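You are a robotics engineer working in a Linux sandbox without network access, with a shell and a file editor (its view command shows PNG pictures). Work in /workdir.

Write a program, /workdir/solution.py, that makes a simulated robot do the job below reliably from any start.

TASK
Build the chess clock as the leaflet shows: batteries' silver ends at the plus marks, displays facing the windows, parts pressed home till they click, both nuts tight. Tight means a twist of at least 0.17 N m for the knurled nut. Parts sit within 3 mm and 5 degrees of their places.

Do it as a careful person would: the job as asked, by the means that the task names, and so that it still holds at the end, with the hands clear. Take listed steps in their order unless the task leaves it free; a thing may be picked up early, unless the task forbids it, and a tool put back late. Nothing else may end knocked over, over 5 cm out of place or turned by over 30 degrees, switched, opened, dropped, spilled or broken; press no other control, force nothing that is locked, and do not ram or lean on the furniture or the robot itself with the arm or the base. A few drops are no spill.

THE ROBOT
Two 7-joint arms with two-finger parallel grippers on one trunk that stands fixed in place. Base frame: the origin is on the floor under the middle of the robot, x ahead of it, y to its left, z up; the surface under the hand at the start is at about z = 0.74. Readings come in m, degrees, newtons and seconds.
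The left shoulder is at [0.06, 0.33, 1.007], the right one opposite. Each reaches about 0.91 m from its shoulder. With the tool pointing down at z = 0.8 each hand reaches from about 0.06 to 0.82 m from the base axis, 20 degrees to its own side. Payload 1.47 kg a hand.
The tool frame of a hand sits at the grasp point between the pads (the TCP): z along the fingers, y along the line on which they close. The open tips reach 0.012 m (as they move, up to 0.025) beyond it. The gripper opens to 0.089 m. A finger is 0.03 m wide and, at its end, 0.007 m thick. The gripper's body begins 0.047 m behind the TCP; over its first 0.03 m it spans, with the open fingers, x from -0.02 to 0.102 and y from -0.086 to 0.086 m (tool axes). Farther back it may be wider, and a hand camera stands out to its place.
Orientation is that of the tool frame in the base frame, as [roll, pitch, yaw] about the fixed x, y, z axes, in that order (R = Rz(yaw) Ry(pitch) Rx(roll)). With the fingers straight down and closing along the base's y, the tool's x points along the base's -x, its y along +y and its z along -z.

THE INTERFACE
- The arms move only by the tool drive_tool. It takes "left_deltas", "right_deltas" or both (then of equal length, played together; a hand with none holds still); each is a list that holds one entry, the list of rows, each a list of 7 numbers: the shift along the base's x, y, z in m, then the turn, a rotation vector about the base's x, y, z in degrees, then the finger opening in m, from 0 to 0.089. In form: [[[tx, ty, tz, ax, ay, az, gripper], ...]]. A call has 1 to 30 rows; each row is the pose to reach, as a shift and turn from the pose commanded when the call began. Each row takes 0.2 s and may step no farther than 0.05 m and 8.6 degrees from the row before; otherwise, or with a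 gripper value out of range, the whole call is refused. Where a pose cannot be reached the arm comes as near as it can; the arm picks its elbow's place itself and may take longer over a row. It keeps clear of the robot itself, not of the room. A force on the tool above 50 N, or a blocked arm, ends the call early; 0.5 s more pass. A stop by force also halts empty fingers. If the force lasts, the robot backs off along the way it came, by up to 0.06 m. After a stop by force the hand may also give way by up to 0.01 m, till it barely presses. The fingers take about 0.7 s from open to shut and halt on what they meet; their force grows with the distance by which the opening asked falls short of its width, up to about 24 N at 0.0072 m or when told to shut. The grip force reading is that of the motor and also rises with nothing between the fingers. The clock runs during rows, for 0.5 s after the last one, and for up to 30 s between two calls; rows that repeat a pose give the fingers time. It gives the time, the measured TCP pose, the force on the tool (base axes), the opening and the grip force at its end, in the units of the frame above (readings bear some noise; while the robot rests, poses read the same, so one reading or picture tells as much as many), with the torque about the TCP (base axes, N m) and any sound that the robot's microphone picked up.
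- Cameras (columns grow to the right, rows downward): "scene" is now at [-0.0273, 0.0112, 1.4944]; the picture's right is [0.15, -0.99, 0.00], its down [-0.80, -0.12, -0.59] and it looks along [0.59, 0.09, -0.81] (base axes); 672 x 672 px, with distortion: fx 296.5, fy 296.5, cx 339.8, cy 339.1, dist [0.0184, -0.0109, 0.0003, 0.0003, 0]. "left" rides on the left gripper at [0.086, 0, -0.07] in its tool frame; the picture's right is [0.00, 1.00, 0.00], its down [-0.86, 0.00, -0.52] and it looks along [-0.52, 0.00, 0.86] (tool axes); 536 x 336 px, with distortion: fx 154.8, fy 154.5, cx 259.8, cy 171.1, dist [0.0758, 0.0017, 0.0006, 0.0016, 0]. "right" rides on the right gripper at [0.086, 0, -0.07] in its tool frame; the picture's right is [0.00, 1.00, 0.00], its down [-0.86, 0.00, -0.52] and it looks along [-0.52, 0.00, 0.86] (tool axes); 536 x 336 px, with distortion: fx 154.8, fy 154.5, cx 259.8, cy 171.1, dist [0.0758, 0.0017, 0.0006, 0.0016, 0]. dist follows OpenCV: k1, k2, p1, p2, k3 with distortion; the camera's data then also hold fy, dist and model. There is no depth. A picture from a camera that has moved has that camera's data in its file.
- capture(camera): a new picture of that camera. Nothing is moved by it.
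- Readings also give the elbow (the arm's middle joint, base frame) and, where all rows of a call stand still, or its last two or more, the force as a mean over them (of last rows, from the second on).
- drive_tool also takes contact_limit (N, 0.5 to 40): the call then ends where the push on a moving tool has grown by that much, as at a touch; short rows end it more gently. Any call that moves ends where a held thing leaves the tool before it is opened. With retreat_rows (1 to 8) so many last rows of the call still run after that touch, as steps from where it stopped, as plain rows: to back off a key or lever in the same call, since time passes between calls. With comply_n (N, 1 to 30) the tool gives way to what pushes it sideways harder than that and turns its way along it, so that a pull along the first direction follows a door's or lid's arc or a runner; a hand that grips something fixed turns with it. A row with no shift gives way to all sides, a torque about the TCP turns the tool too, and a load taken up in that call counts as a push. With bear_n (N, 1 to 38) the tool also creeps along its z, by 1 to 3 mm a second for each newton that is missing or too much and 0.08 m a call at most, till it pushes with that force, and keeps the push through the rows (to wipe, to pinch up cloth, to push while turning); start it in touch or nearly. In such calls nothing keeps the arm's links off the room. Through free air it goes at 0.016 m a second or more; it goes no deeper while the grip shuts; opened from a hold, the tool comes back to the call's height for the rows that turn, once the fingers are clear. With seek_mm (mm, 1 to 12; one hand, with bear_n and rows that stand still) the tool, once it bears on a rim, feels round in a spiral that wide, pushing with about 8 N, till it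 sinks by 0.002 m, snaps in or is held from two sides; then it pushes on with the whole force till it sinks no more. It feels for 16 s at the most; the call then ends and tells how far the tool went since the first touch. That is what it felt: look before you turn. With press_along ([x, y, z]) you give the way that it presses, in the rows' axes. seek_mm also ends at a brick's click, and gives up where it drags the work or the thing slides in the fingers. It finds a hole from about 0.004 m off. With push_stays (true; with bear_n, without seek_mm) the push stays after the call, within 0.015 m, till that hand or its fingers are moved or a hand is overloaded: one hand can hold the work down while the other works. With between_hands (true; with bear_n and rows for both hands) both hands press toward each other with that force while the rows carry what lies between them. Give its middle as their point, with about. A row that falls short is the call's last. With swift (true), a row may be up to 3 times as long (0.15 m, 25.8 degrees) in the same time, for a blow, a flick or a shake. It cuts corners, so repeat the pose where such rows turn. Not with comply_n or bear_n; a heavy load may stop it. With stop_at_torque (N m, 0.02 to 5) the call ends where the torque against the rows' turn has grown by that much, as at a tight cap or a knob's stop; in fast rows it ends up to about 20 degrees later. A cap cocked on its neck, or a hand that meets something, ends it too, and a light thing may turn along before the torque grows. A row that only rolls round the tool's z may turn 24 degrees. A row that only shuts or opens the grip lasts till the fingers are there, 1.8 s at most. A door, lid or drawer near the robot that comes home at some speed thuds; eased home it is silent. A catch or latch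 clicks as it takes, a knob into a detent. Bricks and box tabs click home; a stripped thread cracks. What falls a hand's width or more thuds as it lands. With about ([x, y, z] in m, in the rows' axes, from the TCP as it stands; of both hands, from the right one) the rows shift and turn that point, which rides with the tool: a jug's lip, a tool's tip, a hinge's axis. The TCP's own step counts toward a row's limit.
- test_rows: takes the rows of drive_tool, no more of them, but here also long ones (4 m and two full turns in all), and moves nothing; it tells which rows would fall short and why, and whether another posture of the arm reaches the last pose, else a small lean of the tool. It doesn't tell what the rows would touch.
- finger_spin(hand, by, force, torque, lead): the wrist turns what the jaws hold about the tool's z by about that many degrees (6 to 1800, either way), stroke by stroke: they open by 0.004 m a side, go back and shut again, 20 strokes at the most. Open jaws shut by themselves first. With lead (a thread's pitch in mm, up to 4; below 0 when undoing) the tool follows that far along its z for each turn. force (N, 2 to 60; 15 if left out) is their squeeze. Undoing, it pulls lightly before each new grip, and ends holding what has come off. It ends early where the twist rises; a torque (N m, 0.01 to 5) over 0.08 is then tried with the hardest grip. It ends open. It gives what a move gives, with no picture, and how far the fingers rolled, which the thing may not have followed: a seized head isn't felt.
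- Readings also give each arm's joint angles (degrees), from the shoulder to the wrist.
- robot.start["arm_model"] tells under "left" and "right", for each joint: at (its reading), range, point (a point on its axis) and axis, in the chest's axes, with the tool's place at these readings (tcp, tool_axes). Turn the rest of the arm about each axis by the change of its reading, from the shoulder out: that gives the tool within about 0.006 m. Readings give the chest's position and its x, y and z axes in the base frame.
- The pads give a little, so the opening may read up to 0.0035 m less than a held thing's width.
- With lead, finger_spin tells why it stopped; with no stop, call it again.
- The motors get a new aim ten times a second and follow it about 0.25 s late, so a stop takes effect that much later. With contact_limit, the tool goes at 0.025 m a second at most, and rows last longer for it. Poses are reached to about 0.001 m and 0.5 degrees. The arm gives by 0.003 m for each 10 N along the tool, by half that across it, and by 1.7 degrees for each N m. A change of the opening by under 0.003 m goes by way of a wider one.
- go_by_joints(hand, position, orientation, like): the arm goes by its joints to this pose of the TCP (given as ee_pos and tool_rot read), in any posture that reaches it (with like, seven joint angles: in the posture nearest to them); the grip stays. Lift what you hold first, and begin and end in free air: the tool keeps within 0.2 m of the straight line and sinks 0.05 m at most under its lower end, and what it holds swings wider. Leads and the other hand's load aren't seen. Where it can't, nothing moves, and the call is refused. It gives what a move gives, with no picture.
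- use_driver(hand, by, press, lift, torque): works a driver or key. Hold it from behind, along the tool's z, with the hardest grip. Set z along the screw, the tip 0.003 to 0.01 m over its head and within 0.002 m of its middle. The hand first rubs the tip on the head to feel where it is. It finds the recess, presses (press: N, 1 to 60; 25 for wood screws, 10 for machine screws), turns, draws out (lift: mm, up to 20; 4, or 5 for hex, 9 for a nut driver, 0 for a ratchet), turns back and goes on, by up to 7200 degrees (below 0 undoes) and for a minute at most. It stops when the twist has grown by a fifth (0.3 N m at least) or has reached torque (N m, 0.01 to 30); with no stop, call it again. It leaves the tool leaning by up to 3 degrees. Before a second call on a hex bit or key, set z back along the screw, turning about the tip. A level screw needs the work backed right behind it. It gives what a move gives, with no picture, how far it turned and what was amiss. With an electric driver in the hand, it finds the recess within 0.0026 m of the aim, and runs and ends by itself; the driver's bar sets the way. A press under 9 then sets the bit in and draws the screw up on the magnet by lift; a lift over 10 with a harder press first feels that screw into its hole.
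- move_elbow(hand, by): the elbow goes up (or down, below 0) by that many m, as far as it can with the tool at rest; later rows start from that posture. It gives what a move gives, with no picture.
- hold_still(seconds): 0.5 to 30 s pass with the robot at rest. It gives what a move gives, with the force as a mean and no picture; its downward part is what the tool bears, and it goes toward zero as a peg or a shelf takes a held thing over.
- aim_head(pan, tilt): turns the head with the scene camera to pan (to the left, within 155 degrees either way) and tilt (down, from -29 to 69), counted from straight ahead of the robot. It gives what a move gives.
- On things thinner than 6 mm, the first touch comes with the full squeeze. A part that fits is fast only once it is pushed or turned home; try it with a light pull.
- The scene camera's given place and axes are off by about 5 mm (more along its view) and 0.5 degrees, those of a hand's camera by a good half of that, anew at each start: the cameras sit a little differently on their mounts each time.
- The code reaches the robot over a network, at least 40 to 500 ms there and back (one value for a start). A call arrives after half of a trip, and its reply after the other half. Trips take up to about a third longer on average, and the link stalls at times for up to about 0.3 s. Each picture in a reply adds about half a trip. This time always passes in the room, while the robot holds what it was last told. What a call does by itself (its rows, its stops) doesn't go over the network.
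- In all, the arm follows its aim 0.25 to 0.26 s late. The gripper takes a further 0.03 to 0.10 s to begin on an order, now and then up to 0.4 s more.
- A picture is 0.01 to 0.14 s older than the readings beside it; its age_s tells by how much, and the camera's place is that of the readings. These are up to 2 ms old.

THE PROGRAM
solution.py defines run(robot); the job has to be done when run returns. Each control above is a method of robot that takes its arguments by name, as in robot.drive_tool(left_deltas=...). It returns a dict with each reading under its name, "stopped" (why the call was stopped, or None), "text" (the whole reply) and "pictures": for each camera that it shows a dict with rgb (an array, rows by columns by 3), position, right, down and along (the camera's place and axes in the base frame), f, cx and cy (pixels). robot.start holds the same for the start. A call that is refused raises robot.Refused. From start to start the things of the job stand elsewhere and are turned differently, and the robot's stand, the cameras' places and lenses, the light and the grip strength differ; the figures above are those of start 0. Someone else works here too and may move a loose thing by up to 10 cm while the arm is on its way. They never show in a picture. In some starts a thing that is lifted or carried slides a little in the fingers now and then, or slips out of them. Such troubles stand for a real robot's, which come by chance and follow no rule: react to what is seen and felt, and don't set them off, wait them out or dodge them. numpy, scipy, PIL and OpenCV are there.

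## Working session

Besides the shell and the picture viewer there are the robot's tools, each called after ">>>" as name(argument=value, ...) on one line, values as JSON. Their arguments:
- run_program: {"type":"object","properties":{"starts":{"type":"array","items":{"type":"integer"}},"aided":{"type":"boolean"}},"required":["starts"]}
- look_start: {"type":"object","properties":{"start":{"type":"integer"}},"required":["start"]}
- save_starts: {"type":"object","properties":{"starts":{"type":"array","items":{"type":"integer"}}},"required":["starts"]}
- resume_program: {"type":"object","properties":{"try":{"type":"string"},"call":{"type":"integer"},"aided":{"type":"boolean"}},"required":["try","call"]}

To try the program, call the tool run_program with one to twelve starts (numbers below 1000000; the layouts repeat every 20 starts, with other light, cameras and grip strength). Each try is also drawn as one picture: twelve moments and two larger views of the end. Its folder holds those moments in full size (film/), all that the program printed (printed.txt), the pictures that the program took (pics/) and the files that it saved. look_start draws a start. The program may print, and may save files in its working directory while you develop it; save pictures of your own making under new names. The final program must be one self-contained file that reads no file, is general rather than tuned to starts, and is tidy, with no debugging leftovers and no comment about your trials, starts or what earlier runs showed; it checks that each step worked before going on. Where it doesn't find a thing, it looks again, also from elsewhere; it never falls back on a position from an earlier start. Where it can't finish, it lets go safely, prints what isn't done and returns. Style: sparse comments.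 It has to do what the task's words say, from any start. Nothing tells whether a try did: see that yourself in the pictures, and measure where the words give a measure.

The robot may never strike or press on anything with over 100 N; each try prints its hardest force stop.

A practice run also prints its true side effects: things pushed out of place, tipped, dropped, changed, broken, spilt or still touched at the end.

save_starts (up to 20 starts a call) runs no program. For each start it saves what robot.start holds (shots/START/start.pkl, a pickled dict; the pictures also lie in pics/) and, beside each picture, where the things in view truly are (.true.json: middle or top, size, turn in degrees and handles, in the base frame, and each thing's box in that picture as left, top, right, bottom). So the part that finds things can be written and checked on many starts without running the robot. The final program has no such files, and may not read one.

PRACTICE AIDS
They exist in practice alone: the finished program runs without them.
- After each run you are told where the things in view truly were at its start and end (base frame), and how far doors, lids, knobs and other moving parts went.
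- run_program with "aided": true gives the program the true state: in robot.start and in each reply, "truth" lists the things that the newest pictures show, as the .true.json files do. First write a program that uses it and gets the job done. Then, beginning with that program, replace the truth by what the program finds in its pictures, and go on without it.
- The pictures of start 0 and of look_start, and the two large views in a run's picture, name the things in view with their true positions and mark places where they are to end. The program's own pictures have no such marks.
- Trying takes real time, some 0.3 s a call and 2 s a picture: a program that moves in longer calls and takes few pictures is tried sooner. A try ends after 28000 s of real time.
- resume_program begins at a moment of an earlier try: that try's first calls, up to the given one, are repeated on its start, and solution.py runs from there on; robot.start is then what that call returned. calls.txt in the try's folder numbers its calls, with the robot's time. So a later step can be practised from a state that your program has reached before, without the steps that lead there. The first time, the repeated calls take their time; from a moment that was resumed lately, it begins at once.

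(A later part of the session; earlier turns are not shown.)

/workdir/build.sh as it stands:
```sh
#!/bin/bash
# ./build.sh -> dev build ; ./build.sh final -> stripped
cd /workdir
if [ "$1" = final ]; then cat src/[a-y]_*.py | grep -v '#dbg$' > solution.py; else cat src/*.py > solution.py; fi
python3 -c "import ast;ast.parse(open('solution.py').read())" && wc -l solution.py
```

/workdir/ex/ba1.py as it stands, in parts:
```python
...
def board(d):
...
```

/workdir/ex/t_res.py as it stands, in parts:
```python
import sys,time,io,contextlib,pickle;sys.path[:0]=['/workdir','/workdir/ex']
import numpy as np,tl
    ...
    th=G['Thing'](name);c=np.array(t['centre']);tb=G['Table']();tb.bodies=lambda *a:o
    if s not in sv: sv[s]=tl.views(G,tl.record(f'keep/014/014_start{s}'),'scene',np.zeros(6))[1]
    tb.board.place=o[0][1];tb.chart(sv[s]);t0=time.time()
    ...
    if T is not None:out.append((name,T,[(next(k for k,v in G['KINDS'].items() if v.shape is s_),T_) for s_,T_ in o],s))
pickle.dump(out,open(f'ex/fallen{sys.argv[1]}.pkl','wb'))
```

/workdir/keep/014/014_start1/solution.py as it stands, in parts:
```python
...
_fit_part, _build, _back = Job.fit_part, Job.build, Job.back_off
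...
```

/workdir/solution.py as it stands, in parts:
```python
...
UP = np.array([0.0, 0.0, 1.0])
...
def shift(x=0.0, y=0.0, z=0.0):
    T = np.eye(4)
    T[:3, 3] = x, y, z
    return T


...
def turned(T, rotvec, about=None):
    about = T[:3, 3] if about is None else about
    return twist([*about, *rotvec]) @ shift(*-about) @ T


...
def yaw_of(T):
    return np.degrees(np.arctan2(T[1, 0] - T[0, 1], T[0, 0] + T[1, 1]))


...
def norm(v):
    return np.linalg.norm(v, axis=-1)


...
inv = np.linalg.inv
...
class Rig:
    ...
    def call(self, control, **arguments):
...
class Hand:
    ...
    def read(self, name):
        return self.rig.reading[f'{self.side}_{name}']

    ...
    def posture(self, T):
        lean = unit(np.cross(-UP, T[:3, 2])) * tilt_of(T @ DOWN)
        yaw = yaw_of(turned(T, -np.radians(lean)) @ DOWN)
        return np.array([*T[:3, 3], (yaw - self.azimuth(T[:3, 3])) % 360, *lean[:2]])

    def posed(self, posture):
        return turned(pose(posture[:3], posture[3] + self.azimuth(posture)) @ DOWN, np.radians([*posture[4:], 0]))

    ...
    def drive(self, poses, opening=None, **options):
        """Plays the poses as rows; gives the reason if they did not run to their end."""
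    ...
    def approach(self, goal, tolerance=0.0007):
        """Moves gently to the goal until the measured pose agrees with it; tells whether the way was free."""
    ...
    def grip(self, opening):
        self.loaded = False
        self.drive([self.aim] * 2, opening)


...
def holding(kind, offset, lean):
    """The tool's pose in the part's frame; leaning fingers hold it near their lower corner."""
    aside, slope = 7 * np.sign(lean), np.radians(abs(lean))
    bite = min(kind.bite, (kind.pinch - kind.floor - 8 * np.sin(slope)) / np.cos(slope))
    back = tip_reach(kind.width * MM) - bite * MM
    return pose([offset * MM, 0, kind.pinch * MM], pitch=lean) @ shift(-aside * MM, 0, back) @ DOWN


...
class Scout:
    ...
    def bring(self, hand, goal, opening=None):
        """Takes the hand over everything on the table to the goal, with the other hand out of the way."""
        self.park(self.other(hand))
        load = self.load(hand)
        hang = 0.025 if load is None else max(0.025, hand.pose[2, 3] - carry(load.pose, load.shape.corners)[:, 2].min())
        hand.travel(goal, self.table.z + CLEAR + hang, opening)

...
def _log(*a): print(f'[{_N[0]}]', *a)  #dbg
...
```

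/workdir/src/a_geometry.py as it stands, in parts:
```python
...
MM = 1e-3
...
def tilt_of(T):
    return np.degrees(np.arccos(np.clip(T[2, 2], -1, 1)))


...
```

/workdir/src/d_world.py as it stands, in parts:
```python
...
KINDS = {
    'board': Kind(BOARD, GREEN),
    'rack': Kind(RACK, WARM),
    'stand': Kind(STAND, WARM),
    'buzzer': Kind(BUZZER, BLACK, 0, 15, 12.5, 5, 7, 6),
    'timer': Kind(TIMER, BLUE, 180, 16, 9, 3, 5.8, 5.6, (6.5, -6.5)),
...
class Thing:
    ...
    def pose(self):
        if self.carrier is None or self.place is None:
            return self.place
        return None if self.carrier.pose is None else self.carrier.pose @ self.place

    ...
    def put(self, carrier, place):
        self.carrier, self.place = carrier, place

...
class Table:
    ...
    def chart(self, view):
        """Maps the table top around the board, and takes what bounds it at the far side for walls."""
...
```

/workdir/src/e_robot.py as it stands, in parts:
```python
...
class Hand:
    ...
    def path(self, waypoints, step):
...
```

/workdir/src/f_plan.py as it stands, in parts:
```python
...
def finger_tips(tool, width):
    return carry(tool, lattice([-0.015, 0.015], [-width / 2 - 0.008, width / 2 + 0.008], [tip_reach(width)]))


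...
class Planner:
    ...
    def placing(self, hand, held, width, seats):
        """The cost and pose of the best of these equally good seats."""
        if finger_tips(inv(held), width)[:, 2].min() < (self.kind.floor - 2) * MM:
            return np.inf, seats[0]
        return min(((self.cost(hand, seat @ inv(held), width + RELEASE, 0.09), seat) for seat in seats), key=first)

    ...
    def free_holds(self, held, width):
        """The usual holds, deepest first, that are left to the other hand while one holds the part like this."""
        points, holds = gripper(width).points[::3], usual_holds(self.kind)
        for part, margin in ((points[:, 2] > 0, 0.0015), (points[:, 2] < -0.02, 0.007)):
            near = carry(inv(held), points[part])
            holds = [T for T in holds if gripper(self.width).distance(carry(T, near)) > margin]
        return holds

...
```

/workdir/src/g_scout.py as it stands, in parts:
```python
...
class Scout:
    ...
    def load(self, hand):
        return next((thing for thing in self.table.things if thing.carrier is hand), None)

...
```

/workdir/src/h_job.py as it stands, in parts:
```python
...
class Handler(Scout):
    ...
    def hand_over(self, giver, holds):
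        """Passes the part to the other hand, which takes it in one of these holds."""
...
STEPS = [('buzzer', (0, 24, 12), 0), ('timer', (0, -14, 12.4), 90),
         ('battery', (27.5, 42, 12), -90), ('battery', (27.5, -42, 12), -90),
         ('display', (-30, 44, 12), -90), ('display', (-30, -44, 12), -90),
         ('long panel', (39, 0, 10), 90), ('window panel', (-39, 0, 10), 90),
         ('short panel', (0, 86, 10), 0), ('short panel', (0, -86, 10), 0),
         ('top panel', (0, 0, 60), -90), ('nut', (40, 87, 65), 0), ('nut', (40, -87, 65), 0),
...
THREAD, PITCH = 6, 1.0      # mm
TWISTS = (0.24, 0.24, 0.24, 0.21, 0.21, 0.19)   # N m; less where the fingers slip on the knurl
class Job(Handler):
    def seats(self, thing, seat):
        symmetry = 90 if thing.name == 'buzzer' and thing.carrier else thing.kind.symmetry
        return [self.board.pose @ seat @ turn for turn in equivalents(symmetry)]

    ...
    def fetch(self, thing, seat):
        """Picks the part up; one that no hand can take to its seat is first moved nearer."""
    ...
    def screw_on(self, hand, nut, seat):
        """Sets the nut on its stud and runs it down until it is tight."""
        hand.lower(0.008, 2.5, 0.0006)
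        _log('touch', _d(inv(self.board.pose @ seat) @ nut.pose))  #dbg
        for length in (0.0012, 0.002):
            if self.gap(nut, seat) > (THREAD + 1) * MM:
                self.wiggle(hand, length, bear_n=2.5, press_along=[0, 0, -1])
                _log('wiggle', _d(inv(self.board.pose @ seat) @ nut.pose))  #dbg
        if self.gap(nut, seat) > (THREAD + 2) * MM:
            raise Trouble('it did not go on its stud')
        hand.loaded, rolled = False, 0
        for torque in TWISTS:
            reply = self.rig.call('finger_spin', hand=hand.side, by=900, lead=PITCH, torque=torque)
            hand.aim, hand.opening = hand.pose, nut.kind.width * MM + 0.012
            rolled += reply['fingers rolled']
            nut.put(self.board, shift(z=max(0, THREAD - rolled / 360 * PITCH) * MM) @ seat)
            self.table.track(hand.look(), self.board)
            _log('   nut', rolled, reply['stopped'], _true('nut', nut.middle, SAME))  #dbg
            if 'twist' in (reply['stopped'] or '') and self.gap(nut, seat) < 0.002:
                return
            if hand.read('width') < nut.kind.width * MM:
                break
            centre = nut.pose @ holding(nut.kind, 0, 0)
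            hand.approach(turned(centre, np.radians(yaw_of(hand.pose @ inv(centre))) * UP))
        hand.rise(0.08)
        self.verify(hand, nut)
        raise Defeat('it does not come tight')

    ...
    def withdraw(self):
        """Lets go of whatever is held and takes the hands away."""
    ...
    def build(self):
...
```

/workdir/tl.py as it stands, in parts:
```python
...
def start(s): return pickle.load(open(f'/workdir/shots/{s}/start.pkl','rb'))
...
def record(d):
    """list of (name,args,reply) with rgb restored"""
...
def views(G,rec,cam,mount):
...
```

View /workdir/v/a.png

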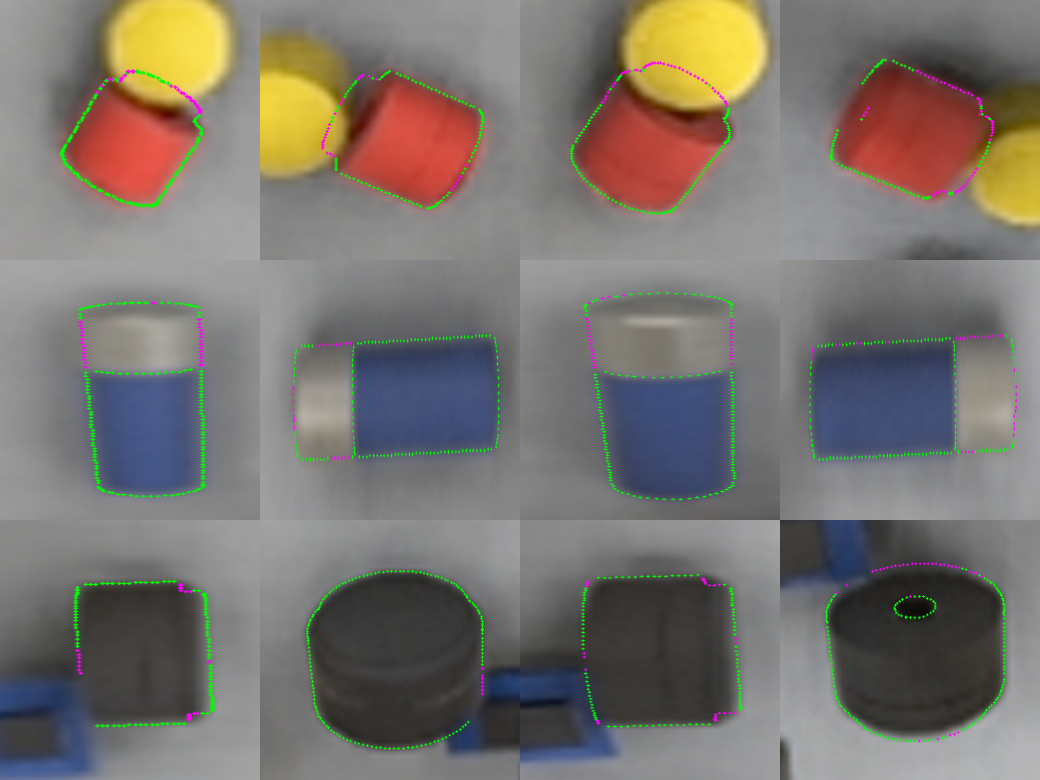

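```bash
cd /workdir; export OMP_NUM_THREADS=1; (python3 ex/t_res.py 1 13 > /tmp/a.txt 2>&1 & python3 ex/t_res.py 5 16 > /tmp/b.txt 2>&1; wait); grep -c False /tmp/a.txt /tmp/b.txt; grep -ho " e[0-9.]* " /tmp/a.txt /tmp/b.txt | tr -d '\n'; echo
cat > ex/t_resc.py <<'E'
import sys,time,io,contextlib,pickle;sys.path[:0]=['/workdir','/workdir/ex']
import numpy as np,tl
exec(tl.src());np.set_printoptions(precision=2,suppress=True,linewidth=200)
class R: pass
class Stop(Exception):pass
def stop(*a,**k):raise Stop
sv={}
for name,T,o,s in pickle.load(open(f'ex/fallen{sys.argv[1]}.pkl','rb')):
    r=R();r.start=tl.start(s);job=Job(r);tb=job.table;ob=[(KINDS[k].shape,P) for k,P in o];tb.bodies=lambda *a:ob
    if s not in sv: sv[s]=tl.views(globals(),tl.record(f'keep/014/014_start{s}'),'scene',np.zeros(6))[1]
    tb.board.place=o[0][1];tb.chart(sv[s]);th=next(t for t in tb.things if t.name==name);th.put(None,T);th.fallen=True
    _,at,yaw=next(x for x in STEPS if x[0]==name);seat=pose(np.array(at)*MM,yaw);got=[];job.pick=lambda t,g:got.append(g)
    t0=time.time();print(s,round(tilt_of(T)),end=' ');job.fetch(th,seat);g=got[0];print(f'    {time.time()-t0:.1f}s w{g.width:.4f}',end=' ')
    if g.hand is None: print();continue
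    pl=Planner(tb,th);print('tips z',(finger_tips(T@g.tool,g.width)[:,2].min()-.74).round(4),'place',round(pl.placing(g.hand,g.held,g.width,job.seats(th,seat))[0],1),end=' ');holds=pl.free_holds(g.held,g.width);print('holds',len(holds),end=' ')
    if holds and tilt_of(T)>20:
        th.put(g.hand,g.held);job.rig.reading[g.hand.side+'_width']=g.width;job.park=stop;job.set_down=stop
        try:job.hand_over(g.hand,holds)
        except Stop:pass
    else:print()
E
(python3 ex/t_resc.py 1 > /tmp/a.txt 2>&1 & python3 ex/t_resc.py 5 > /tmp/b.txt 2>&1; wait); cat /tmp/a.txt /tmp/b.txt | sed 's/  */ /g; s/array//' | cut -c1-220
```

```text
/tmp/a.txt:0
/tmp/b.txt:0
 e0.5  e0.8  e2.2  e0.9  e0.8  e0.5  e0.5  e0.5  e0.5  e0.5  e0.9  e0.5  e0.7  e0.6  e1.0  e0.8  e1.0  e0.9  e0.3  e0.8  e0.7 
1 0 [0] PLAN buzzer 2.62 ('right', 0.031, ([ 0.37, -0.08, 0.77, 173.51, -0. , 0. ]), '0.00 0.00 32.48 -0.00 -180.00 -0.00') 
 1.3s w0.0150 tips z 0.0075 place 1.6 holds 0 
1 0 [0] PLAN nut 0.88 ('right', 0.041, ([ 0.33, -0.28, 0.77, 174.12, -0. , 0. ]), '0.00 0.00 29.39 -0.00 -180.00 -0.00') 
 0.5s w0.0250 tips z 0.0045 place 0.0 holds 0 
1 90 [0] PLAN red button 16.86 ('right', np.float64(0.028588925282945973), ([ 0.29, -0.09, 0.77, 149.25, -0. , -0. ]), '10.34 -0.00 19.30 0.00 90.00 0.00') 
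 7.7s w0.0166 tips z 0.0026 place inf holds 7 [0] HANDOVER red button -5.938184231915122 [ 0.45 -0.02 1.02 231.37 -0. 0. ] [ 0.45 0.03 1. 308.01 -90. 0. ]
1 180 [0] PLAN black button 14.96 ('left', np.float64(0.0416), ([ 0.32, -0.13, 0.77, 140. , -0. , -0. ]), '-0.00 -0.00 16.70 -0.00 0.00 -90.00') 
 10.6s w0.0296 tips z 0.008 place inf holds 4 [0] HANDOVER black button -5.936677969873321 [ 0.45 0.02 1. 308.04 -90. -0. ] [ 0.45 -0.02 1. 141.76 90. 0. ]
1 90 [0] PLAN display 15.89 ('left', np.float64(0.064), ([ 0.63, 0.01, 0.76, 90.81, -0. , 0. ]), '-19.00 -0.00 19.81 -69.28 69.28 -69.28') 
 4.1s w0.0520 tips z 0.0011 place inf holds 6 [0] HANDOVER display -5.657626045119905 [ 0.45 -0. 1.02 130.22 0. 0. ] [ 0.45 -0.03 1. 142.13 90. 0. ]
1 90 [0] PLAN window panel 19.42 ('left', np.float64(0.062), ([ 0.46, 0.37, 0.76, 192.59, -0. , -0. ]), '-15.58 -25.00 21.62 -90.00 -0.00 -0.00') 
 1.2s w0.0500 tips z 0.001 place inf holds 6 [0] HANDOVER window panel -5.088180085513853 [ 0.47 0.02 1.02 217.79 -45. 0. ] [ 0.43 -0.03 1.03 140.7 45. 0. ]
13 13 [0] PLAN display 3.77 ('left', np.float64(0.019100000000000006), ([ 0.6 , 0.08, 0.81, 113.81, 0.03, 1.31]), '-18.62 -0.05 50.62 -178.83 0.00 -20.47') 
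 1.5s w0.0071 tips z 0.0421 place 0.1 holds 0 
5 0 [0] PLAN timer 3.68 ('right', 0.032, ([ 0.55, 0.07, 0.77, 184.74, -0. , 0. ]), '6.50 0.00 30.99 -0.00 -180.00 -0.00') 
 0.2s w0.0160 tips z 0.006 place 2.3 holds 0 
5 0 [0] PLAN white button 1.01 ('right', 0.046, ([ 0.48, -0.2 , 0.77, 172.9 , -0. , 0. ]), '0.00 0.00 28.67 -0.00 -180.00 -0.00') 
 0.3s w0.0300 tips z 0.004 place 0.0 holds 0 
5 1 [0] PLAN battery 7.54 ('right', 0.03, ([ 0.51, 0.04, 0.77, 289.22, 7.8 , 12.71]), '-8.93 0.00 29.09 0.00 164.00 0.00') 
 0.2s w0.0140 tips z 0.003 place 3.6 holds 0 
5 90 [0] PLAN display 16.18 ('right', np.float64(0.064), ([ 0.53, -0.09, 0.76, 202.77, 0. , 0. ]), '29.33 0.00 19.81 -69.28 -69.28 69.28') 
 4.6s w0.0520 tips z 0.0011 place inf holds 6 [0] HANDOVER display -5.967069522673614 [ 0.45 -0.02 1.01 51.51 90. -0. ] [ 0.45 -0. 1.03 220.26 0. 0. ]
5 0 [0] PLAN red button 1.02 ('right', 0.033, ([ 0.45, -0.15, 0.77, 174.88, -0. , 0. ]), '0.00 0.00 29.00 -0.00 -180.00 -0.00') 
 0.2s w0.0170 tips z 0.004 place 0.0 holds 0 
5 0 [0] PLAN nut 3.03 ('right', np.float64(0.03639651964645692), ([ 0.46, -0.05, 0.77, 172.43, 0. , -0. ]), '2.02 0.00 29.92 173.87 46.59 0.00') 
 5.4s w0.0244 tips z 0.005 place 0.0 holds 0 
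5 88 [0] PLAN black button 15.81 ('left', np.float64(0.02801), ([ 0.59, 0.08, 0.78, 245.39, -1.36, -1.15]), '-15.63 -8.00 27.79 -69.28 69.28 69.28') 
 5.7s w0.0160 tips z 0.0172 place inf holds 6 [0] HANDOVER black button -4.183974845727455 [ 0.47 0.03 1.01 216.94 -65. -0. ] [ 0.45 -0.01 1.02 185.52 25. 0. ]
5 90 [0] PLAN display 15.77 ('left', np.float64(0.064), ([ 0.54, 0.14, 0.76, 155.06, -0. , -0. ]), '19.00 0.00 19.81 -69.28 -69.28 69.28') 
 3.7s w0.0520 tips z 0.0011 place inf holds 6 [0] HANDOVER display -5.717071954785694 [ 0.45 0.02 1. 308.51 -90. -0. ] [ 0.45 0. 1.03 139.76 -0. 0. ]
16 0 [0] PLAN buzzer 2.68 ('left', 0.031, ([ 0.42, 0.04, 0.77, 187.34, 0. , 0. ]), '0.00 0.00 32.48 -0.00 -180.00 -0.00') 
 1.6s w0.0150 tips z 0.0075 place 1.6 holds 0 
16 70 [0] PLAN timer 12.51 ('right', np.float64(0.028000000000000004), ([ 0.4 , -0.02, 0.77, 273.1 , -20.73, -21.69]), '-12.03 -0.00 34.36 -169.24 0.00 -61.29') 
 6.8s w0.0160 tips z 0.0032 place 2.7 holds 0 
16 0 [0] PLAN white button 1.09 ('left', 0.046, ([ 0.47, 0. , 0.77, 177.83, 0. , 0. ]), '0.00 0.00 28.67 -0.00 -180.00 -0.00') 
 0.7s w0.0300 tips z 0.004 place 0.0 holds 0 
16 90 [0] PLAN nut 18.78 ('right', np.float64(0.027), ([ 0.42, 0.09, 0.77, 222.08, -0. , 0. ]), '-12.00 -0.00 20.18 127.28 -0.00 -127.28') 
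 11.1s w0.0150 tips z 0.0074 place inf holds 16 [0] HANDOVER nut -5.343172951667749 [ 0.45 -0.03 1. 52.16 45. -0. ] [ 0.45 0.02 1.02 308.7 -45. 0. ]
16 180 [0] PLAN black button 14.95 ('left', np.float64(0.0416), ([ 0.5 , -0.19, 0.77, 152.86, 0. , -0. ]), '-0.00 -0.00 16.70 -0.00 0.00 -90.00') 
 9.0s w0.0296 tips z 0.008 place inf holds 4 [0] HANDOVER black button -5.93672691246313 [ 0.45 0.02 1. 308.06 -90. -0. ] [ 0.45 -0.02 1. 141.74 90. 0. ]
16 90 [0] PLAN display 36.8 ('right', np.float64(0.044), ([ 0.49, -0.11, 0.77, 133.63, 9.94, 28.3 ]), '-9.07 -22.00 36.58 -87.75 23.51 23.51') 
 36.2s w0.0320 tips z 0.002 place inf holds 0 
```

```bash
cd /workdir; python3 - <<'E'
p='src/h_job.py';s=open(p).read()
s=s.replace("""        hand.loaded, rolled = False, 0
        for torque in TWISTS:
            reply = self.rig.call('finger_spin', hand=hand.side, by=900, lead=PITCH, torque=torque)
            hand.aim, hand.opening = hand.pose, nut.kind.width * MM + 0.012
""","""        hand.loaded, rolled, wide = False, 0, nut.kind.width * MM + 0.012
        nut.put(self.board, shift(z=THREAD * MM) @ seat)
        for torque in TWISTS:
            centre = nut.pose @ holding(nut.kind, 0, 0)
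            if rolled or norm((hand.pose - centre)[:3, 3] * (1, 1, 0.5)) > 0.0016:
                hand.grip(wide)
                hand.approach(turned(centre, np.radians(yaw_of(hand.pose @ inv(centre))) * UP))
            reply = self.rig.call('finger_spin', hand=hand.side, by=900, lead=PITCH, torque=torque)
            hand.aim, hand.opening = hand.pose, wide
""").replace("""                break
            centre = nut.pose @ holding(nut.kind, 0, 0)
            hand.approach(turned(centre, np.radians(yaw_of(hand.pose @ inv(centre))) * UP))
""","""                break
""")
open(p,'w').write(s)
E
cat > ex/x_drop.py <<'E'

_START = min(_YS, key=lambda s: 0)
def _choose(self):
    key = self.rig.robot.start['left_ee_pos'] + self.rig.robot.start['right_ee_pos']
    start = min(_YS, key=lambda s: norm(np.subtract(_YS[s], key)))
    if start not in _PLANS: return _build(self)
    rng = np.random.default_rng(start + _SEED); keep, drops = _PLANS[start]; todo = [k in drops for k in keep]
    STEPS[:] = [STEPS[k] for k in keep]; state = {}
    fit_part, align = self.fit_part, self.align
    def fit2(thing, seat):
        state['drop'] = todo.pop(0)
        try: fit_part(thing, seat)
        except Defeat as e:
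            _log('DEFEAT', thing.name, e); self.withdraw()
            if thing.pose is None: self.table.things.remove(thing)
            else: thing.put(self.board, inv(self.board.pose) @ thing.pose)
    def align2(hand, seat, measured):
        if state.pop('drop', 0):
            thing = self.load(hand); goal = self.board.pose @ seat @ inv(thing.place); t = rng.choice(_WHERE)
            p = (1 - t) * hand.posture(hand.aim) + t * hand.posture(goal); p[2] = goal[2, 3] - seat[2, 3] + .1
            self.bring(hand, hand.posed(p)); _log('DROP', thing.name, t)
            hand.drive([shift(x=.002) @ hand.aim, shift(x=.004) @ hand.aim, hand.aim], hand.read('width') + .004); hand.drive([hand.aim] * 3, 0.0)
        align(hand, seat, measured)
    self.fit_part, self.align = fit2, align2
    _build(self)
_build, Job.build = Job.build, _choose
E
cat > ex/mk.py <<'E'
"""python3 ex/mk.py 'PLANS dict' seed 'where list': dev build + drop hook"""
import sys,os;sys.path[:0]=['/workdir'];import tl
os.system('./build.sh')
ys={s:list(tl.start(s)['left_ee_pos'])+list(tl.start(s)['right_ee_pos']) for s in range(20)}
open('solution.py','a').write(f'\n_YS={ys}\n_PLANS={sys.argv[1]}\n_SEED={sys.argv[2]}\n_WHERE={sys.argv[3]}\n'+open('ex/x_drop.py').read())
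E
python3 - <<'E'
import sys;sys.path[:0]=['/workdir'];import tl,os
print(sorted(os.listdir('/workdir/shots')));print([(type(tl.start(s)['left_ee_pos']),tl.start(s)['left_ee_pos']) for s in (3,4)])
E
python3 ex/mk.py '{1:(range(6),range(6)),4:(range(6),range(6)),5:(range(6,11),range(6,11)),16:(range(10,17),range(11,17)),11:(range(10,17),range(11,17))}' 0 '[0.1,0.3,0.6,1.0]'
```

```text
['0', '1', '10', '11', '12', '13', '14', '15', '16', '17', '18', '19', '2', '3', '4', '5', '6', '7', '8', '9']
[(<class 'list'>, [0.432, 0.1663, 1.013]), (<class 'list'>, [0.4577, 0.4605, 1.0168])]
1763 solution.py
```

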